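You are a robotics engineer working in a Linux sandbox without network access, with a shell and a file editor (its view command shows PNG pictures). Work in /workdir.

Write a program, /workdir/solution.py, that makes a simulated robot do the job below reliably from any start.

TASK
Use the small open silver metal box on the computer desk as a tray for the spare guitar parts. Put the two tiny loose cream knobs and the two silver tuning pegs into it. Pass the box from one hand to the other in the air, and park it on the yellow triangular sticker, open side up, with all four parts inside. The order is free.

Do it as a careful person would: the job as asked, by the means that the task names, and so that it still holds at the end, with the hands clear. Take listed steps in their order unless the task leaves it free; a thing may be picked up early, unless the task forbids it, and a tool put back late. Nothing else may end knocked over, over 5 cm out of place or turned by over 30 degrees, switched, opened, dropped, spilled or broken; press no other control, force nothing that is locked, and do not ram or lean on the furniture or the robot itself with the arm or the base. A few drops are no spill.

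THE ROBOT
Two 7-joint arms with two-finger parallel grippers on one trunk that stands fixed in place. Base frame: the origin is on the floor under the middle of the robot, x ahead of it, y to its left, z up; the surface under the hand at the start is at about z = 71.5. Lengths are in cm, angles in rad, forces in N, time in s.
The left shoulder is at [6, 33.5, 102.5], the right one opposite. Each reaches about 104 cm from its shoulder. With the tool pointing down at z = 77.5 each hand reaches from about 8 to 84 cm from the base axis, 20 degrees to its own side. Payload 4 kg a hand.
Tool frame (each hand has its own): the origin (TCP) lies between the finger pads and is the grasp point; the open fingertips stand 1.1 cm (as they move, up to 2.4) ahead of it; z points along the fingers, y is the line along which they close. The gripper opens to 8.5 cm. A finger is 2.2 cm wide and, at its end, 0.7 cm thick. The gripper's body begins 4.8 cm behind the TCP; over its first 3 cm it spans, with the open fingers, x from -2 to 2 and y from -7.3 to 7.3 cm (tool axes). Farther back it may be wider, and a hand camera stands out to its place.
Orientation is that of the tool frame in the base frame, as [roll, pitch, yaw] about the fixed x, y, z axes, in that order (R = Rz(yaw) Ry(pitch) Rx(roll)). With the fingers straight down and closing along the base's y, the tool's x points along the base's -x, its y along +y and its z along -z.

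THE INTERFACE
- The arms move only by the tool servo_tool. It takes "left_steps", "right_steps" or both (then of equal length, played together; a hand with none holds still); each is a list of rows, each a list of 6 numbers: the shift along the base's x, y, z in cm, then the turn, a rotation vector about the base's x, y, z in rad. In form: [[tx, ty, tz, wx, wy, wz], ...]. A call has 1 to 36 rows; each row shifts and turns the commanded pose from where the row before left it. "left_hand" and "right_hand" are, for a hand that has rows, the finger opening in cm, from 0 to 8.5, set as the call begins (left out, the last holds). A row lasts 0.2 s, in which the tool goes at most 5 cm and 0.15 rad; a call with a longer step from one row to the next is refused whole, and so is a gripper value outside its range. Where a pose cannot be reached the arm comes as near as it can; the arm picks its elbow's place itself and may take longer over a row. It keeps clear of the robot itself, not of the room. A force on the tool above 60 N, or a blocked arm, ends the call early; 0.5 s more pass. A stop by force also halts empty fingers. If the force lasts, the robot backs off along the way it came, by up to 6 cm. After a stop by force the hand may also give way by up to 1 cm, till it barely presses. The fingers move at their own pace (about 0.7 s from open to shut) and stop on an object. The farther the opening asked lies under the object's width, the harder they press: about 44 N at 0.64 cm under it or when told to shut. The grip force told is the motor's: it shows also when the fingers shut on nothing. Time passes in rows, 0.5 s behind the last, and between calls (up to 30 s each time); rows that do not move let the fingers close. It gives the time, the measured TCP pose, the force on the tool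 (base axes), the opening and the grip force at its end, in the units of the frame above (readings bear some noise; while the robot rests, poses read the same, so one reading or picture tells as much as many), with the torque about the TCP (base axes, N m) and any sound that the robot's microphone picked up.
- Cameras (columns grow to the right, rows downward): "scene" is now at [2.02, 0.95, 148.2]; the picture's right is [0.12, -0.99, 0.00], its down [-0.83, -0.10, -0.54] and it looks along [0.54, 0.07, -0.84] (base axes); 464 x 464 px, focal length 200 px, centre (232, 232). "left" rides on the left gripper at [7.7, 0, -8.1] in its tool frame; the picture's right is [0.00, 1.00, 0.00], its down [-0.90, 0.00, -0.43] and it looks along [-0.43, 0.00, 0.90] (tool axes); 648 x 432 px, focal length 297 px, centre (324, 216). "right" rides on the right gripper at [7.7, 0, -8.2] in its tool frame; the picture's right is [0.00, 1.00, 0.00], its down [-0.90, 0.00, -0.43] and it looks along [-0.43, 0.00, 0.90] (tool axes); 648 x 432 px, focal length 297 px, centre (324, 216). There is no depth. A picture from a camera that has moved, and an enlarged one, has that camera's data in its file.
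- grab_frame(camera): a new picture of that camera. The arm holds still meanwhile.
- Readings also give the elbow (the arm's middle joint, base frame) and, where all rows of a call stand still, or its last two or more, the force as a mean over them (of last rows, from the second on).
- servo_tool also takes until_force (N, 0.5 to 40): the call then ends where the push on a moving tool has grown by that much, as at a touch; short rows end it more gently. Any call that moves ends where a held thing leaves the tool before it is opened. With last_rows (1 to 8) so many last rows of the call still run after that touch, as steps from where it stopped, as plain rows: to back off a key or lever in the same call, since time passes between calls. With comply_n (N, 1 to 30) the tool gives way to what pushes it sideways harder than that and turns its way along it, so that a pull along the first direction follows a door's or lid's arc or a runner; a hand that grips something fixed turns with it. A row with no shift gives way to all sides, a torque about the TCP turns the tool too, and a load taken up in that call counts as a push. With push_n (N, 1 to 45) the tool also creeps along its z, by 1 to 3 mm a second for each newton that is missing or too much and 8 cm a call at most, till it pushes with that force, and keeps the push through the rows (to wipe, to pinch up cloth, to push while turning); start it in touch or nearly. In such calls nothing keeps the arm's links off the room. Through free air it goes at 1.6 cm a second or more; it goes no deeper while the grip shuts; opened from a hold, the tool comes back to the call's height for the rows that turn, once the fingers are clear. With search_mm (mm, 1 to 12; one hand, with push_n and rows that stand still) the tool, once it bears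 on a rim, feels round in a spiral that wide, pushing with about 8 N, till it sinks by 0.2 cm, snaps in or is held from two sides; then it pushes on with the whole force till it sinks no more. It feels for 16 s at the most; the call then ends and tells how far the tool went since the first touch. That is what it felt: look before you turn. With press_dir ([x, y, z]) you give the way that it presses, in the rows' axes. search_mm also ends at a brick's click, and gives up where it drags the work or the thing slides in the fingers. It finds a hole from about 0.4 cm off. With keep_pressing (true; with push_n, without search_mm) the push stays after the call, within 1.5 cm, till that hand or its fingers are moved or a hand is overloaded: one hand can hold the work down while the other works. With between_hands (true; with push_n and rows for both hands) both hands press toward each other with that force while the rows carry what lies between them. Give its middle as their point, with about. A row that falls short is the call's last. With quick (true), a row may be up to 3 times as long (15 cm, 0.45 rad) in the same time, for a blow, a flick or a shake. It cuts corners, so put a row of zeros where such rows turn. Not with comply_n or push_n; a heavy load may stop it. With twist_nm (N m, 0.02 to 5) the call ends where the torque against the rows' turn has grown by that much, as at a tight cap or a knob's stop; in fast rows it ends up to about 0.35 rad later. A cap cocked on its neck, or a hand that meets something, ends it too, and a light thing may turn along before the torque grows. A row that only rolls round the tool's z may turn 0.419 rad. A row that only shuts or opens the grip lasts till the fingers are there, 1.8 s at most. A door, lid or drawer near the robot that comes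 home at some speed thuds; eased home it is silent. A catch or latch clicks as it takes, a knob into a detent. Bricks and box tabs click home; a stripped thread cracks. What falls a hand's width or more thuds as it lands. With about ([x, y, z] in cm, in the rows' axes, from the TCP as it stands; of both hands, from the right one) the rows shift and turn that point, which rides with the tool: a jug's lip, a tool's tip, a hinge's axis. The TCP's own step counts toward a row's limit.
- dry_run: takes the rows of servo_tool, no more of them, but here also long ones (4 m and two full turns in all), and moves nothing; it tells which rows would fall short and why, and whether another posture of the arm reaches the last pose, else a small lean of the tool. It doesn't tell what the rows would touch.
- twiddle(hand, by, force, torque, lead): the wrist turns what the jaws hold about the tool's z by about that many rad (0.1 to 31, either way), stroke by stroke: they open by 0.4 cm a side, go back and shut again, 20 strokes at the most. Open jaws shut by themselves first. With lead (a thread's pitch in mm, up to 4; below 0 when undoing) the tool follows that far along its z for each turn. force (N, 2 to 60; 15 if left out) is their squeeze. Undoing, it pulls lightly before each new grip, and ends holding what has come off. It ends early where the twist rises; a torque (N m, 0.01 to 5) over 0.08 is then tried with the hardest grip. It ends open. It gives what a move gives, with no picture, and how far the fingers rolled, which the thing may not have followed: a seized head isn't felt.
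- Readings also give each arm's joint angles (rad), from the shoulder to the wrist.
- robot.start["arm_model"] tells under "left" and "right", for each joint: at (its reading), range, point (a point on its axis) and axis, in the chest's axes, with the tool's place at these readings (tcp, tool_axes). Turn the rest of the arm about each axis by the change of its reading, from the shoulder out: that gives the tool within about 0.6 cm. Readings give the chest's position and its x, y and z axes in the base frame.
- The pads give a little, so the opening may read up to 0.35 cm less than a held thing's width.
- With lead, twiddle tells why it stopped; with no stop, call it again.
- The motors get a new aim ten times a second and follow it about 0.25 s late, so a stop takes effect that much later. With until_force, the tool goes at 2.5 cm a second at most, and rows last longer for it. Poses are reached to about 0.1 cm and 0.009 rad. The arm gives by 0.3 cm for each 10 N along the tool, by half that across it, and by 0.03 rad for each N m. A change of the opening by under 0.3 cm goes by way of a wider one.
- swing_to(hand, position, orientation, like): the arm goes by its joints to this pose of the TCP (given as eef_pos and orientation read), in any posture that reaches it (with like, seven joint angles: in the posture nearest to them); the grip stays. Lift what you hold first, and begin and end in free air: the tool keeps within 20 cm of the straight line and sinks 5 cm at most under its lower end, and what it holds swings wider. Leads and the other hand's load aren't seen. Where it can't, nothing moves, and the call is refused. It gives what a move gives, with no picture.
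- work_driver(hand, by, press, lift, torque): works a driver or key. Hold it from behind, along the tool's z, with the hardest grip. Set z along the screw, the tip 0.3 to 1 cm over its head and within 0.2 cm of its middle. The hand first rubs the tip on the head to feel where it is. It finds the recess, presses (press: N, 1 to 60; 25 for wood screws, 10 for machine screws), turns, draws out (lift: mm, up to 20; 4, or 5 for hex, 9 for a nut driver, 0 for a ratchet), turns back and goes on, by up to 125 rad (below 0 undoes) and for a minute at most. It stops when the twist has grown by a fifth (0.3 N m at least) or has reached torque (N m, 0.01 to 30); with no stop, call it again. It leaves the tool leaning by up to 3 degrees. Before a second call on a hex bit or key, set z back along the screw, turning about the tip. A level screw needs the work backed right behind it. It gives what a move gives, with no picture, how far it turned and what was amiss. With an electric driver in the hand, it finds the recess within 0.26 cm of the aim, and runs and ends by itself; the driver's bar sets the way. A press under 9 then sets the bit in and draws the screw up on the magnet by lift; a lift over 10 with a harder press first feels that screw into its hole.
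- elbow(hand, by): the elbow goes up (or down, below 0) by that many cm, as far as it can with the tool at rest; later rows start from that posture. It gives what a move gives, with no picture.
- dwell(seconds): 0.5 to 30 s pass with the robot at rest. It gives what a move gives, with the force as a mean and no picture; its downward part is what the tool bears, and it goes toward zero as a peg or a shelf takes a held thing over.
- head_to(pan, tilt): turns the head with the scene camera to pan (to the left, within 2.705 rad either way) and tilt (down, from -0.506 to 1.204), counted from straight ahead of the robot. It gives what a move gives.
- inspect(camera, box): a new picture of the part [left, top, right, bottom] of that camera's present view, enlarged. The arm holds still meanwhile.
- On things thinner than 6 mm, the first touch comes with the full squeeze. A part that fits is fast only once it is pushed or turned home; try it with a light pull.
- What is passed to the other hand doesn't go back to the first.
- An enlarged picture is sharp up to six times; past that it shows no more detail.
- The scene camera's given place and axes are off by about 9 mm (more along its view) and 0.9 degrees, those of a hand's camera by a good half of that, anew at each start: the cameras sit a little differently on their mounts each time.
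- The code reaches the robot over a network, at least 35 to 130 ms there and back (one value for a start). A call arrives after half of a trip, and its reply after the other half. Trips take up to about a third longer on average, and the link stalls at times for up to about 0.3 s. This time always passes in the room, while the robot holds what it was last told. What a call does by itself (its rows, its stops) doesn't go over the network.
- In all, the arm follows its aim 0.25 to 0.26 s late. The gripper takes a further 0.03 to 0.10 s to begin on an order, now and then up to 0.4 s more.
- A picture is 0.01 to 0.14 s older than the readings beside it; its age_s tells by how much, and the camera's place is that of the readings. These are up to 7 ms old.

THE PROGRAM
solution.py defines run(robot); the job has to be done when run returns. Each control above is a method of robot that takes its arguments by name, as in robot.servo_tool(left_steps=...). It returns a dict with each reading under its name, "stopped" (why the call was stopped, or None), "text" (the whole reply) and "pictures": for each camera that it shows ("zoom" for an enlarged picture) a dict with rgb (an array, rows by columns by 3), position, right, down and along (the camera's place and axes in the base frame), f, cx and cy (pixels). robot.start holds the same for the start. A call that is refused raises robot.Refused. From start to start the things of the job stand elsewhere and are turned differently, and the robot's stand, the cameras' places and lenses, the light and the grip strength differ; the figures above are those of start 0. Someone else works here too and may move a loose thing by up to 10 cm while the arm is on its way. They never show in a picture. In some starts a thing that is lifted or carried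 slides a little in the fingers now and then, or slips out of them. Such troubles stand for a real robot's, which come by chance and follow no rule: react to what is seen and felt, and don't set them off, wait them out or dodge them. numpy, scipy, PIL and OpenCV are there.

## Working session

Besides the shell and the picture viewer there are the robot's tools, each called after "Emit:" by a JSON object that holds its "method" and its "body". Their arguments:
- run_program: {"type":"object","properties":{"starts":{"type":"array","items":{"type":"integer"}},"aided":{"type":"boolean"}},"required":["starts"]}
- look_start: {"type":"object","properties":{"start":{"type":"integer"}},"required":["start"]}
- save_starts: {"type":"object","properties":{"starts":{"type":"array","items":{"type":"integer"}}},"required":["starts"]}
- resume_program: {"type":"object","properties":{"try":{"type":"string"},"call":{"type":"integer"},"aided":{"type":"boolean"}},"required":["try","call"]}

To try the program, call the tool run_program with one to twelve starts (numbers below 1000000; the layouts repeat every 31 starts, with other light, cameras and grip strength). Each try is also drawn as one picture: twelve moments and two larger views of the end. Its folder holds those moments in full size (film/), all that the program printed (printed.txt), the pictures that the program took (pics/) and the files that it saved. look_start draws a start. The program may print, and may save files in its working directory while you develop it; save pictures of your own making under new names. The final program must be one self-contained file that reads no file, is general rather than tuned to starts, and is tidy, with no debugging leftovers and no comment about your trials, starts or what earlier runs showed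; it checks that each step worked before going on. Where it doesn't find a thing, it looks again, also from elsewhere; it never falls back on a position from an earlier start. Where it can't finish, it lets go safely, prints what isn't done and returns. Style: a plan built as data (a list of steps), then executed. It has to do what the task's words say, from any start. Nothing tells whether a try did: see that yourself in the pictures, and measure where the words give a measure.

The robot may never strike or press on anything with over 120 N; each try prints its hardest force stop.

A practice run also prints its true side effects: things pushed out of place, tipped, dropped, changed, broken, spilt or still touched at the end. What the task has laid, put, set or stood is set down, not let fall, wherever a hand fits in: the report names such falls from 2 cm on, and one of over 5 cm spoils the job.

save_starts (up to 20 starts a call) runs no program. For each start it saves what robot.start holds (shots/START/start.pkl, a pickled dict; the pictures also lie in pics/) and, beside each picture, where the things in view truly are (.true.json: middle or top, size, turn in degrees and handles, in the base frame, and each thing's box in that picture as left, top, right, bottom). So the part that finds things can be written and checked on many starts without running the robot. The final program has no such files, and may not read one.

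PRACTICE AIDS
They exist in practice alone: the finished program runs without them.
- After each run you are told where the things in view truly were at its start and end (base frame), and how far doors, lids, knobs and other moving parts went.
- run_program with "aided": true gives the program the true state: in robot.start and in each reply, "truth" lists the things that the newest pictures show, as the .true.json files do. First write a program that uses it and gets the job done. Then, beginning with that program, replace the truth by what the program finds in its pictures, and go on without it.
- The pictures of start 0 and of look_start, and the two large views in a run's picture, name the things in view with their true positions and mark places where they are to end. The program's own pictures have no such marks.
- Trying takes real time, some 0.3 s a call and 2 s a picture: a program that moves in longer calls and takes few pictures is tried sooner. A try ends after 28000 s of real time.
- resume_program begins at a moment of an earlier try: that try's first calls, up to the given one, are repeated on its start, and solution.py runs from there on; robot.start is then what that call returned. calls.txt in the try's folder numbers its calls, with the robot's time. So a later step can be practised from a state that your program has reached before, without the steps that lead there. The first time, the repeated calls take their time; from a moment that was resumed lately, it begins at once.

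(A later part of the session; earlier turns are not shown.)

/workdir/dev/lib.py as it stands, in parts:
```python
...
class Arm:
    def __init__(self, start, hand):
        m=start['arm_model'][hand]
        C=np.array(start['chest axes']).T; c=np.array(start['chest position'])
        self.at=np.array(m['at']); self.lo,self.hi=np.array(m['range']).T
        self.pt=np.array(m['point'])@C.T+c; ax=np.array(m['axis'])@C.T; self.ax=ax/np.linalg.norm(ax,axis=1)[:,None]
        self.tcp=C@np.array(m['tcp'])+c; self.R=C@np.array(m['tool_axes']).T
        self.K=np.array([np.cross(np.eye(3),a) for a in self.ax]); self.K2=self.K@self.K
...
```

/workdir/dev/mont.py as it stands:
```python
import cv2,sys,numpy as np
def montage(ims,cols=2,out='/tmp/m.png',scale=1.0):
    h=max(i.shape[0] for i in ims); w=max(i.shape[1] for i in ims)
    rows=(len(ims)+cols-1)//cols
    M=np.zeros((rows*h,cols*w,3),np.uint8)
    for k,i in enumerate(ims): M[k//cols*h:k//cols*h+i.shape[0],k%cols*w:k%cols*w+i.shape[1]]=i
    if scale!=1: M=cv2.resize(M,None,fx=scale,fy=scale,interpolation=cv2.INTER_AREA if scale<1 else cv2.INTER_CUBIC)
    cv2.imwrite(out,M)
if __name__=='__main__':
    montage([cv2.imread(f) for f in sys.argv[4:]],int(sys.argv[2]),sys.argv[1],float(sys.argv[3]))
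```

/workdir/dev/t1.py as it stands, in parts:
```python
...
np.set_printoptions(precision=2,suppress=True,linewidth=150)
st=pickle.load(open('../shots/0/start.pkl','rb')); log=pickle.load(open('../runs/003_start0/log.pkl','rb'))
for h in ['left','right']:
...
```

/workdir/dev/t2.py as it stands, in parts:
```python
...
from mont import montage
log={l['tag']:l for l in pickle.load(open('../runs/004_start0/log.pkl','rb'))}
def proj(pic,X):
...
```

View /tmp/m1.png

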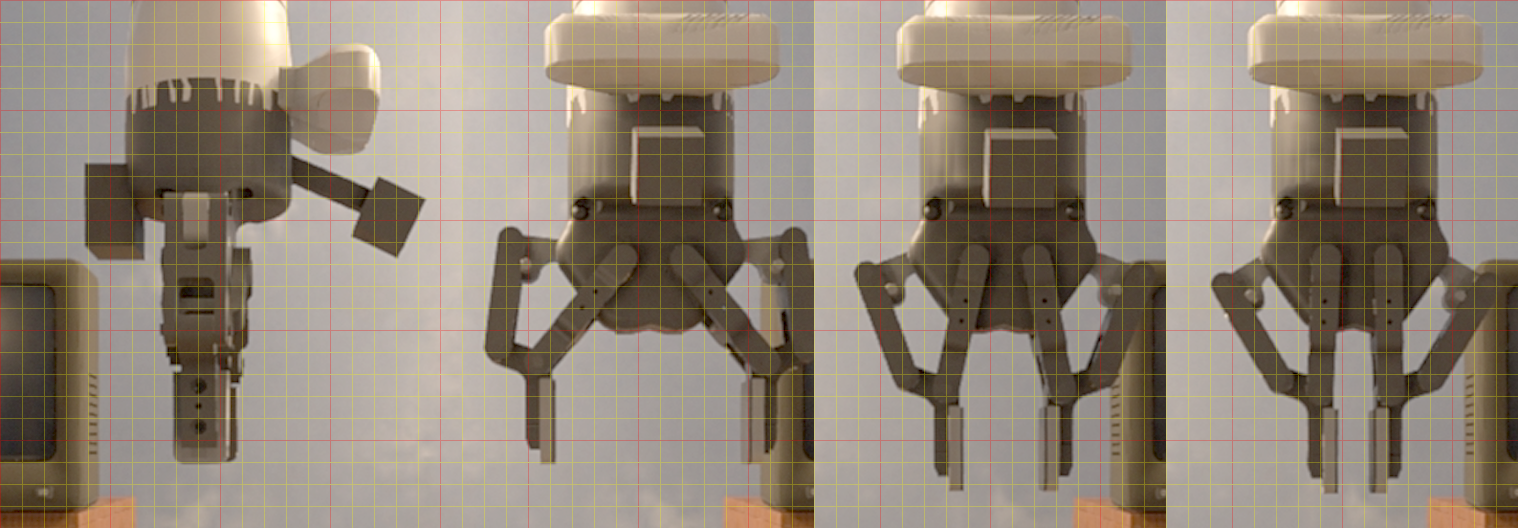

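View /tmp/m2.png

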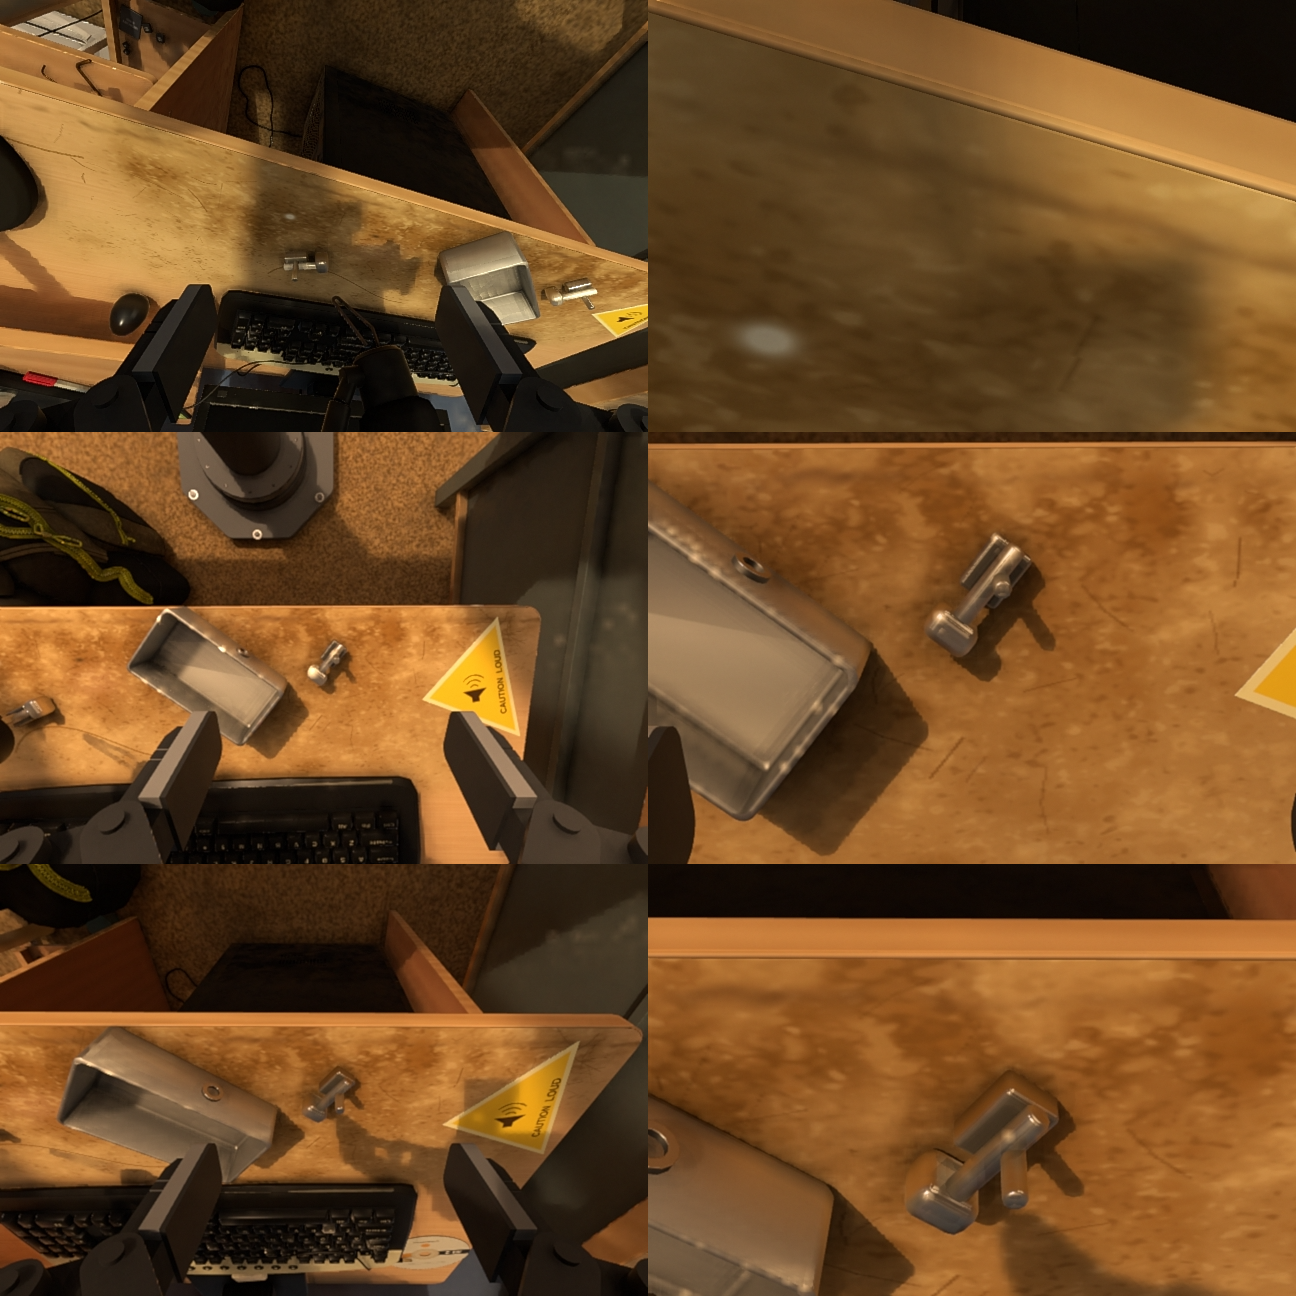

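View /tmp/m3.png

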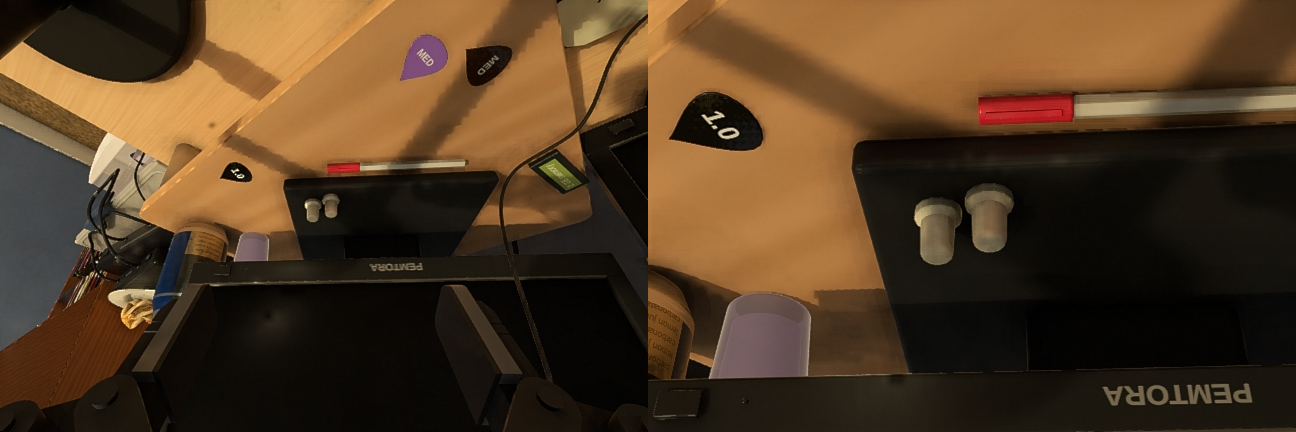

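```bash
cd /workdir/dev && cat > t3.py <<'E'
from lib import *
import cv2, itertools, copy
from scipy.optimize import least_squares
np.set_printoptions(precision=3,suppress=True,linewidth=170)
logs=pickle.load(open('../runs/003_start0/log.pkl','rb'))+pickle.load(open('../runs/004_start0/log.pkl','rb'))
L={l['tag']:l for l in logs}
def axes(p): return np.column_stack([p['right'],p['down'],p['along']])
def fixed(p,m):
    A=axes(p); B=A@Rot.from_rotvec(m[3:6]).as_matrix(); q=dict(p)
    q['position']=p['position']+A@m[:3]; q['right'],q['down'],q['along']=B.T; return q
def proj(pic,X):
    d=(X-pic['position'])@axes(pic)
    return d[...,:2]/np.maximum(d[...,2:],1e-3)*pic['f']+[pic['cx']-.5,pic['cy']-.5]
def ray(pic,uv):
    d=(np.array(uv,float)-[pic['cx']-.5,pic['cy']-.5])/pic['f']
    return np.concatenate([d,np.ones_like(d[...,:1])],-1)@axes(pic).T
def onz(pic,uv,z):
    d=ray(pic,uv); return pic['position']+d*((z-pic['position'][2])/d[...,2:])
def grid(x0,x1,y0,y1,z,s):
    x,y=np.meshgrid(np.arange(x0,x1,s),np.arange(y0,y1,s),indexing='ij'); return np.dstack([x,y,np.full_like(x,z)])
def rect(pic,G):
    uv=proj(pic,G).astype(np.float32); return cv2.remap(pic['rgb'],uv[...,0],uv[...,1],cv2.INTER_CUBIC)
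def calib(pics):
    m=np.zeros(7); m[6]=71.5; s=.12; G=grid(35,60,-50,42,71.5,s)
    for reach in(20,6):
        G[...,2]=m[6]; P=[fixed(p,m) for p in pics]; I=[]
        for p in P:
            g=np.log(rect(p,G).astype(np.float32).sum(2)+20); I.append(cv2.GaussianBlur(g,(0,0),1)-cv2.GaussianBlur(g,(0,0),4))
        M=[]; h=14
        for a,b in itertools.combinations(range(len(P)),2):
            for i in range(h+reach,G.shape[0]-h-reach,14):
                for j in range(h+reach,G.shape[1]-h-reach,14):
                    T=I[a][i-h:i+h+1,j-h:j+h+1]
                    if not .005<T.std()<.06: continue
                    C=cv2.matchTemplate(I[b][i-h-reach:i+h+reach+1,j-h-reach:j+h+reach+1],T,cv2.TM_CCOEFF_NORMED)
                    u,v=np.unravel_index(C.argmax(),C.shape)
                    if C[u,v]<.7 or not(0<u<2*reach and 0<v<2*reach): continue
                    cu=2*C[u,v]-C[u-1,v]-C[u+1,v]; cv=2*C[u,v]-C[u,v-1]-C[u,v+1]
                    if min(cu,cv)<.02: continue
                    d=np.array([u-reach+.5*(C[u+1,v]-C[u-1,v])/cu,v-reach+.5*(C[u,v+1]-C[u,v-1])/cv,0])*s
                    M.append((a,b,*proj(P[a],G[i,j]),*proj(P[b],G[i,j]+d)))
        M=np.array(M)
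        def res(m):
            r=np.zeros((len(M),3))
            for k,p in enumerate(pics):
                p=fixed(p,m); r[M[:,0]==k]+=onz(p,M[M[:,0]==k,2:4],m[6]); r[M[:,1]==k]-=onz(p,M[M[:,1]==k,4:6],m[6])
            return np.r_[r[:,:2].ravel()/.05,m[:3]/1.,m[3:6]/.02]
        for fs in(5,1): m=least_squares(res,m,loss='cauchy',f_scale=fs,x_scale=[1,1,1,.02,.02,.02,1]).x
        print(len(M),m,np.median(np.abs(res(m)))*.05)
    return m
if __name__=='__main__':
    mr=calib([L[t]['pic'] for t in['r0','r1','a','b','r5']]); ml=calib([L[t]['pic'] for t in['l0','c','d','l1']])
    for l in logs:
        if l['cam']!='scene': l['pic']=fixed(l['pic'],mr if l['cam']=='right' else ml)
    pickle.dump({l['tag']:l for l in logs},open('cal0.pkl','wb'))
    k=7; G=grid(34,90,-60,50,71.5,1/14.)
    ims=[]
    for t,z in[('r0',71.5),('l0',71.5)]:
        G[...,2]=z; im=rect(L[t]['pic'],G)[...,::-1].copy(); ims.append(im)
    im=ims[0]; im[:,62*14:]=ims[1][:,62*14:]
    for x in range(35,90,5): cv2.line(im,(0,(x-34)*14),(9999,(x-34)*14),(255,255,0),1); cv2.putText(im,str(x),(0,(x-34)*14),0,.5,(255,255,255))
    for y in range(-60,50,5): cv2.line(im,((y+60)*14,0),((y+60)*14,999),(255,255,0),1); cv2.putText(im,str(y),((y+60)*14,12),0,.45,(255,255,255))
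    cv2.imwrite('/tmp/m1.png',im)
E
time python3 t3.py
```

```text
897 [ 0.025 -0.417  0.368 -0.007 -0.004 -0.004 71.609] 0.012796459989113274
920 [ 0.019 -0.429  0.368 -0.008 -0.004 -0.005 71.607] 0.011587056161907583
365 [-0.302 -0.183  0.511 -0.003 -0.    -0.001 71.491] 0.01766411508409682
335 [-0.302 -0.185  0.529 -0.003 -0.    -0.001 71.489] 0.015150623983306133
real	0m10.061s
user	0m7.409s
sys	0m1.330s
```

View /tmp/m1.png

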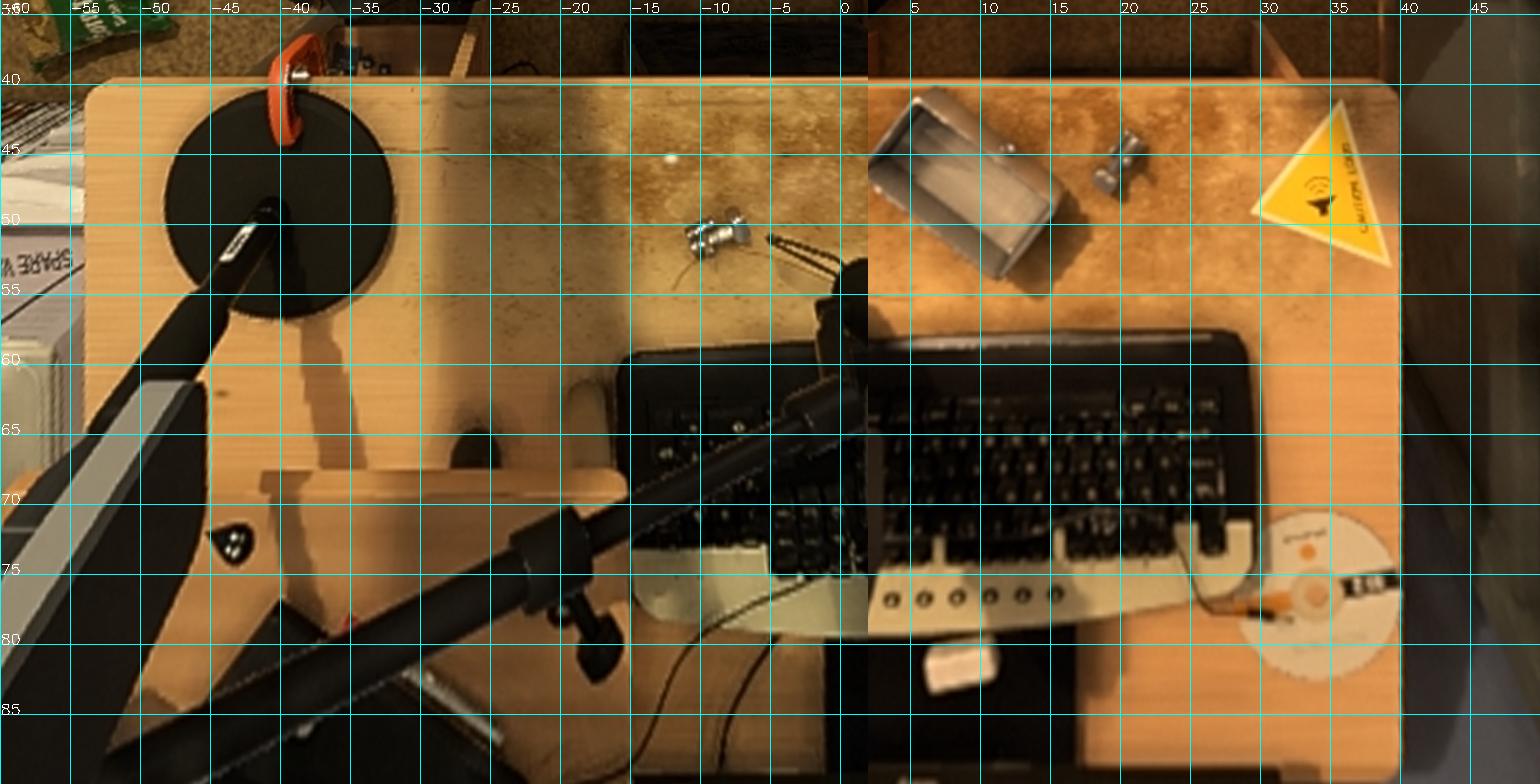

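```bash
cd /workdir/dev && cat > t4.py <<'E'
from t3 import *
L=pickle.load(open('cal0.pkl','rb'))
def plane(tag,o,u,v,ur,vr,k=12,gam=.55):
    a=np.arange(ur[0]*k,ur[1]*k)/k; b=np.arange(vr[1]*k,vr[0]*k,-1)/k
    G=np.array(o)+a[None,:,None]*np.array(u)+b[:,None,None]*np.array(v)
    im=(255*(rect(L[tag]['pic'],G)[...,::-1]/255.)**gam).astype(np.uint8).copy()
    for x in range(-100,130,5):
        if ur[0]<=x<ur[1]: cv2.line(im,((x-ur[0])*k,0),((x-ur[0])*k,9999),(255,255,0),1); cv2.putText(im,str(x),((x-ur[0])*k,12),0,.4,(0,0,255))
        if vr[0]<x<=vr[1]: cv2.line(im,(0,(vr[1]-x)*k),(9999,(vr[1]-x)*k),(255,255,0),1); cv2.putText(im,str(x),(0,(vr[1]-x)*k),0,.4,(0,0,255))
    return im
if __name__=='__main__':
    A=np.hstack([plane(t,[48.5,0,0],[0,1,0],[0,0,1],(-48,10),(70,110)) for t in['r1','r3']])
    n=np.array([-.809,.588,0]); u=np.array([.588,.809,0]); o=np.array([66.4,-43.4,0])
    B=np.hstack([plane('r3',o,u,[0,0,1],(-12,46),(76,121)),plane('r3',[78,0,0],[0,1,0],[0,0,1],(-22,36),(72,117))])
    cv2.imwrite('/tmp/m1.png',np.vstack([A,B]))
E
python3 t4.py
```

```text
(no output)
```

View /tmp/m1.png

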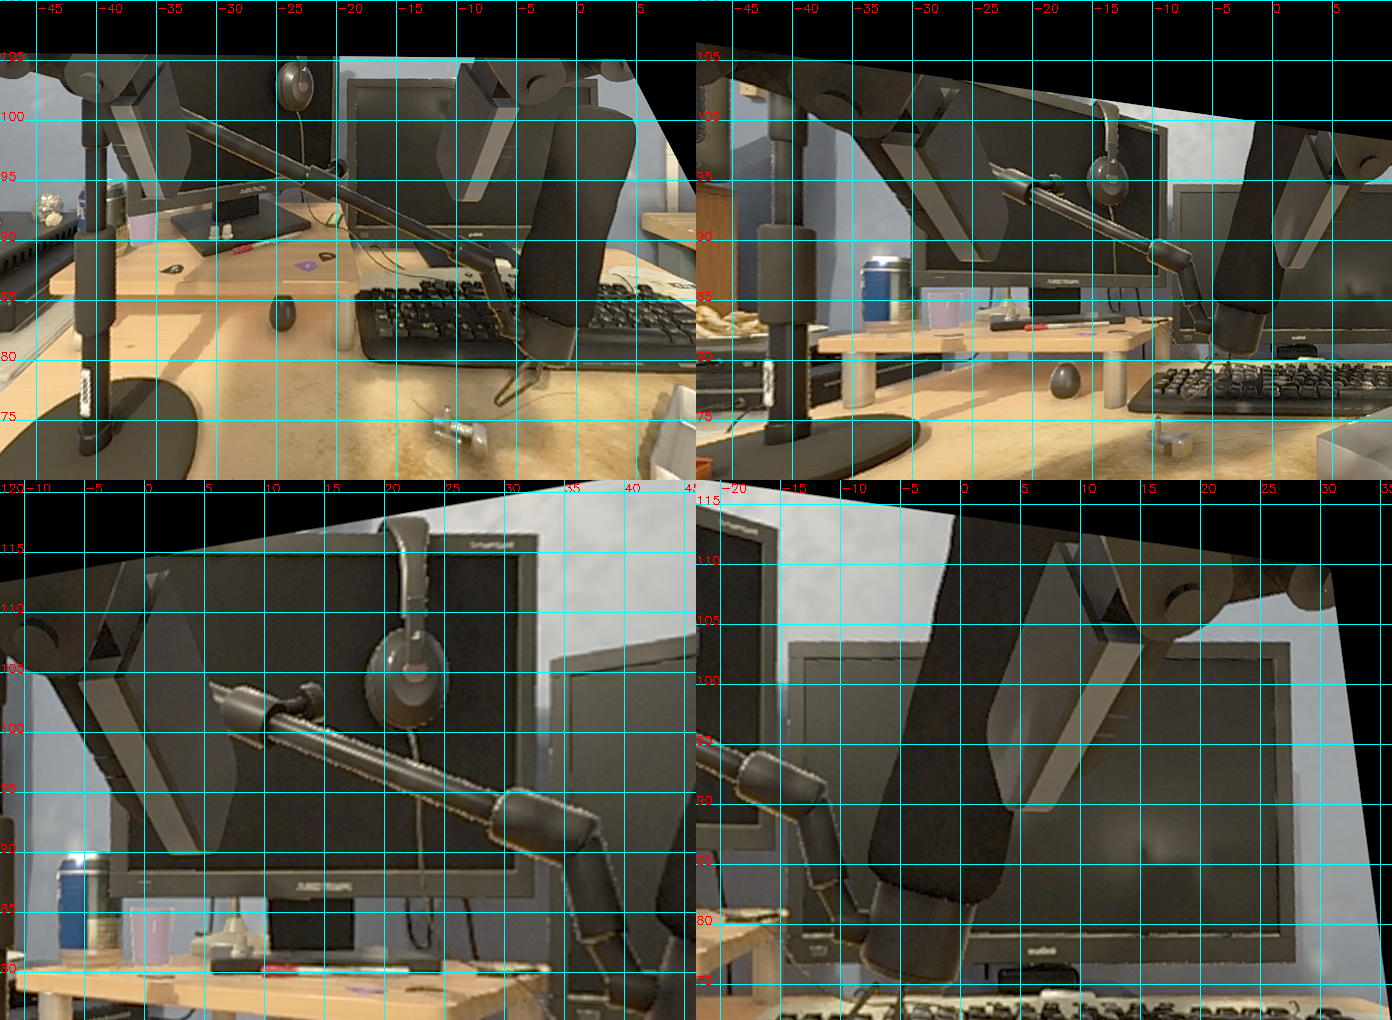

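```bash
cd /workdir/dev && cat > t5.py <<'E'
from t3 import *
from mont import montage
L=pickle.load(open('cal0.pkl','rb'))
def tri(*obs):
    A=np.zeros((3,3)); b=np.zeros(3)
    for t,u,v in obs:
        d=ray(L[t]['pic'],[u,v]); d/=np.linalg.norm(d); M=np.eye(3)-np.outer(d,d); A+=M; b+=M@L[t]['pic']['position']
    return np.linalg.solve(A,b)
BOX=dict(desk=((65,-7,69.5),(25,47,2),0),keyboard=((67.7,6.7,73),(10,22.8,1.6),1.8),riser=((75,-35.3,79),(14.5,18.5,1),0),
 foot=((77.6,-33.3,80.7),(7.6,8,.7),-36),screen=((77.1,-32.6,101.4),(2.2,18,15.2),-36),phones=((80.2,-27.2,108.7),(6.5,3.1,9.1),-36),
 wide=((80,6.5,90.3),(2,21,13.5),0),clamp=((40.3,-38.8,70.5),(2.8,.9,4.3),8),bench=((40,110,70),(50,60,3),0),av=((72,-78,72),(18,22,10),0))
CAP=dict(mic=((48.2,-2.4,83.5),(48.2,1.6,98.8),2.7),boom=((49,-39.7,103.9),(49,-7.8,88),1.2),link=((49,-7.5,88),(48.4,-5.5,82.5),1),
 screw=((49,-20.5,94.5),(52.5,-19.5,95),1.2),pole=((48,-39.7,72),(48,-39.7,104),1.6),head=((46.5,-39.7,103.9),(49.5,-39.7,103.9),2.5),can=((67.2,-50.5,82),(67.2,-50.5,88),3),tie=((48.3,-3.5,80.5),(48.3,-6.5,76.8),.4))
def line(im,pic,a,b,col,k):
    X=np.linspace(a,b,30); X=X[(X-pic['position'])@pic['along']>2]
    if len(X)>1: cv2.polylines(im,[((proj(pic,X)+.5)*k*4).astype(np.int32)],False,col,1,cv2.LINE_AA,2)
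def draw(tag,k=1.2):
    pic=L[tag]['pic']; im=cv2.resize((255*(pic['rgb'][...,::-1]/255.)**.6).astype(np.uint8),None,fx=k,fy=k)
    for c,h,y in BOX.values():
        R=Rot.from_euler('z',y,degrees=True).as_matrix(); S=np.array(list(itertools.product([-1,1],repeat=3)))
        for a,b in itertools.combinations(S,2):
            if (a!=b).sum()==1: line(im,pic,c+R@(a*h),c+R@(b*h),(255,255,0),k)
    for a,b,r in CAP.values():
        a,b=np.array(a),np.array(b); n=np.cross(b-a,a-pic['position']); n*=r/np.linalg.norm(n); d=(b-a)/np.linalg.norm(b-a)*r
        P=[a+n,b+n,b+d,b-n,a-n,a-d,a+n]
        for p,q in zip(P,P[1:]): line(im,pic,p,q,(0,0,255),k)
    return im
if __name__=='__main__':
    montage([draw(t) for t in['r0','r1','r5','r6','l3','l0']],2,'/tmp/m1.png')
E
python3 t5.py
```

```text
(no output)
```

View /tmp/m1.png

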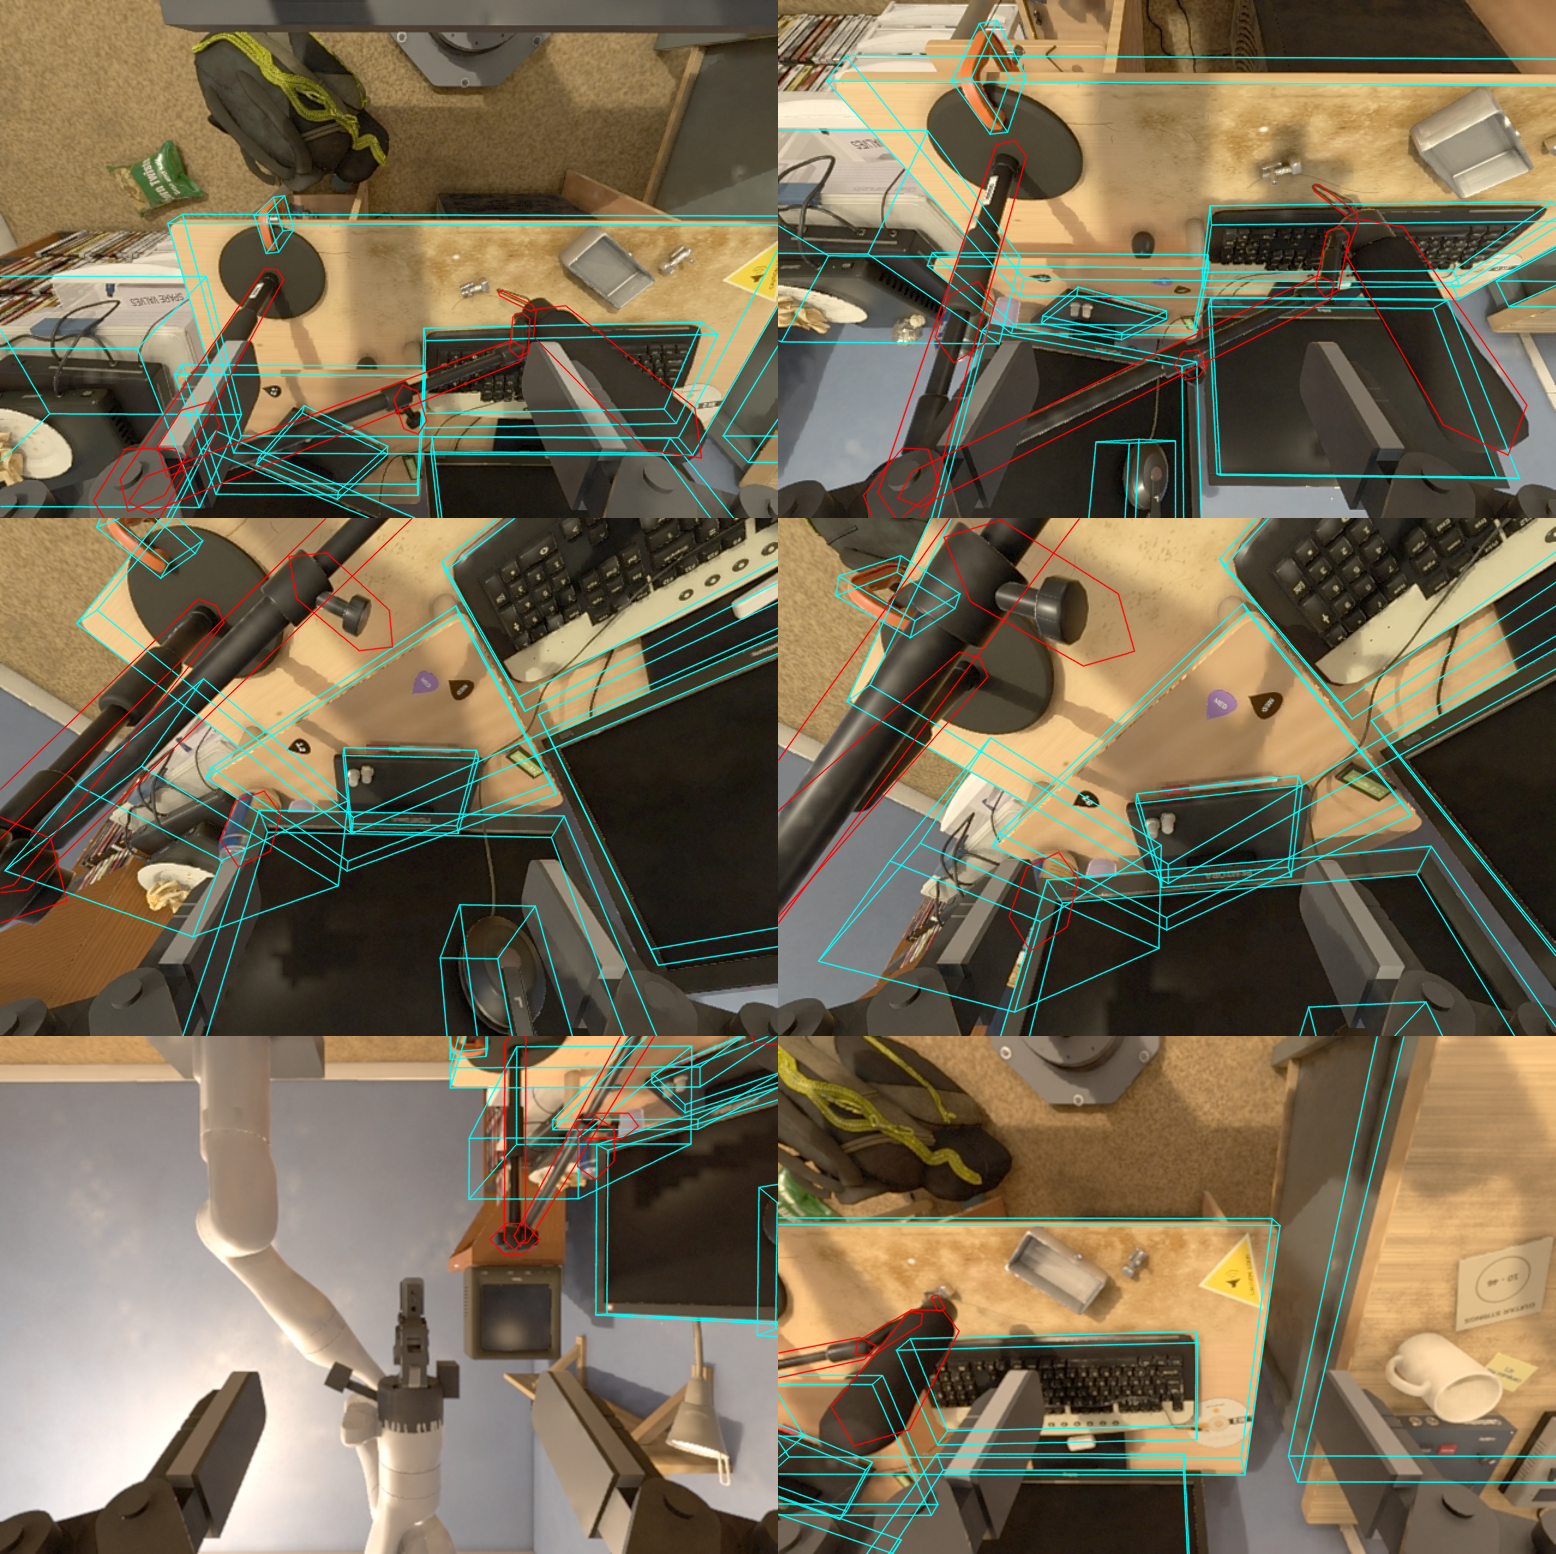

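```bash
cd /workdir/dev && cat > t6.py <<'E'
from t5 import *
st=pickle.load(open('../shots/0/start.pkl','rb')); L['s0']=dict(pic=st['pictures']['scene'])
n=np.array([-.809,.588,0]); u=np.array([.588,.809,0]); o=np.array([66.4,-43.4,0])
for name,obs in dict(footL=[('k',285,181),('r6',290,239),('r5',279,197)],footR=[('k',500,172),('r6',444,223),('r5',403,200)],label=[('k',397,267),('r6',373,297),('r5',343,251)],
  scrR=[('k',612,254),('r6',546,277),('r5',468,250)],scrL=[('k',192,262),('r6',220,301)],packet=[('l0',566,246),('s0',112,207)]).items():
    X=tri(*obs); print(name,X,'n,u',(X-o)@n,(X-o)@u)
for k in[(69.8,-36.1,82),(70.3,-34.4,82),(76.4,-32.3,100),(71.5,-28,80)]: print((k-o)@n,(k-o)@u)
z=tri(('l0',566,246),('s0',112,207))[2]
print('bench edge',onz(L['l0']['pic'],[[545,0],[490,216]],z), onz(L['s0']['pic'],[[169,154],[108,280]],z))
print('knob tops',onz(L['kz']['pic'],[[289,250],[341,237]],83.2), L['kz']['pic']['rgb'].shape)
print('riser',onz(L['r6']['pic'],[[180,260],[400,80],[535,255]],80),onz(L['k']['pic'],[[140,212],[592,212]],80))
print(set(t['name'] for f in __import__('glob').glob('../shots/*/pics/*.true.json') for t in __import__('json').load(open(f))['things']))
E
python3 t6.py
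```

```text
footL [ 66.415 -36.232  81.155] n,u 4.202749744193484 5.807159563312287
footR [ 77.315 -21.931  80.831] n,u 3.793279753964379 23.786685424844947
label [ 74.875 -31.168  87.586] n,u 0.33603435147294203 14.878870300244532
scrR [ 86.788 -17.024  86.109] n,u -0.984815991452022 33.32630810749921
scrL [ 64.433 -45.587  86.511] n,u 0.30576203868634133 -2.9257263976984165
packet [45.175 52.14  89.948] n,u 73.34866896672295 64.8119097401649
1.5418000000000047 7.9048999999999925
2.1369000000000065 9.574199999999996
-1.5631999999999993 14.859900000000003
4.929300000000004 15.457399999999996
bench edge [[22.081 42.761 89.948]
 [41.798 43.062 89.948]] [[77.911 39.399 89.948]
 [17.621 40.113 89.948]]
knob tops [[ 69.644 -35.868  83.2  ]
 [ 70.118 -34.217  83.2  ]] (432, 648, 3)
riser [[ 59.334 -51.036  80.   ]
 [ 61.238 -16.354  80.   ]
 [ 91.867 -16.638  80.   ]] [[ 60.903 -52.5    80.   ]
 [ 90.908 -16.294  80.   ]]
{'microphone stand', 'letter m key', 'letter b key', 'square monitor', 'letter z key', 'shift key', 'spare tuning peg', 'microphone boom', 'second alt key', 'caps lock key', 'space key', 'keypad zero key', 'guitar pick', 'letter x key', 'function key', 'pen cap', 'comma key', 'ballpoint pen', 'screw clamp', 'period key', 'alt key', 'keypad two key', 'letter g key', 'headphones', 'spare guitar knob', 'keypad three key', 'letter c key', 'letter s key', 'letter n key', 'triangle sticker', 'keypad enter key', 'wireless microphone', 'open pedal shell', 'square monitor screen', 'control key', 'letter a key', 'system key', 'soda can', 'keypad period key', 'square monitor power button', 'letter v key'}
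```

```bash
cd /workdir/dev && cat > t7.py <<'E'
from t4 import *
import t4
st=pickle.load(open('../shots/0/start.pkl','rb')); t4.L['s0']=dict(pic=st['pictures']['scene']); t4.L['ls']=dict(pic=st['pictures']['left'])
A=np.hstack([plane(t,[0,0,90],[0,1,0],[1,0,0],(30,60),(15,85),k=10,gam=.7) for t in['l0','ls','s','s0']]+[plane('c',[0,42.5,0],[1,0,0],[0,0,1],(25,62),(25,95),k=10,gam=.5)])
cv2.imwrite('/tmp/m1.png',A)
E
python3 t7.py
```

```text
(no output)
```

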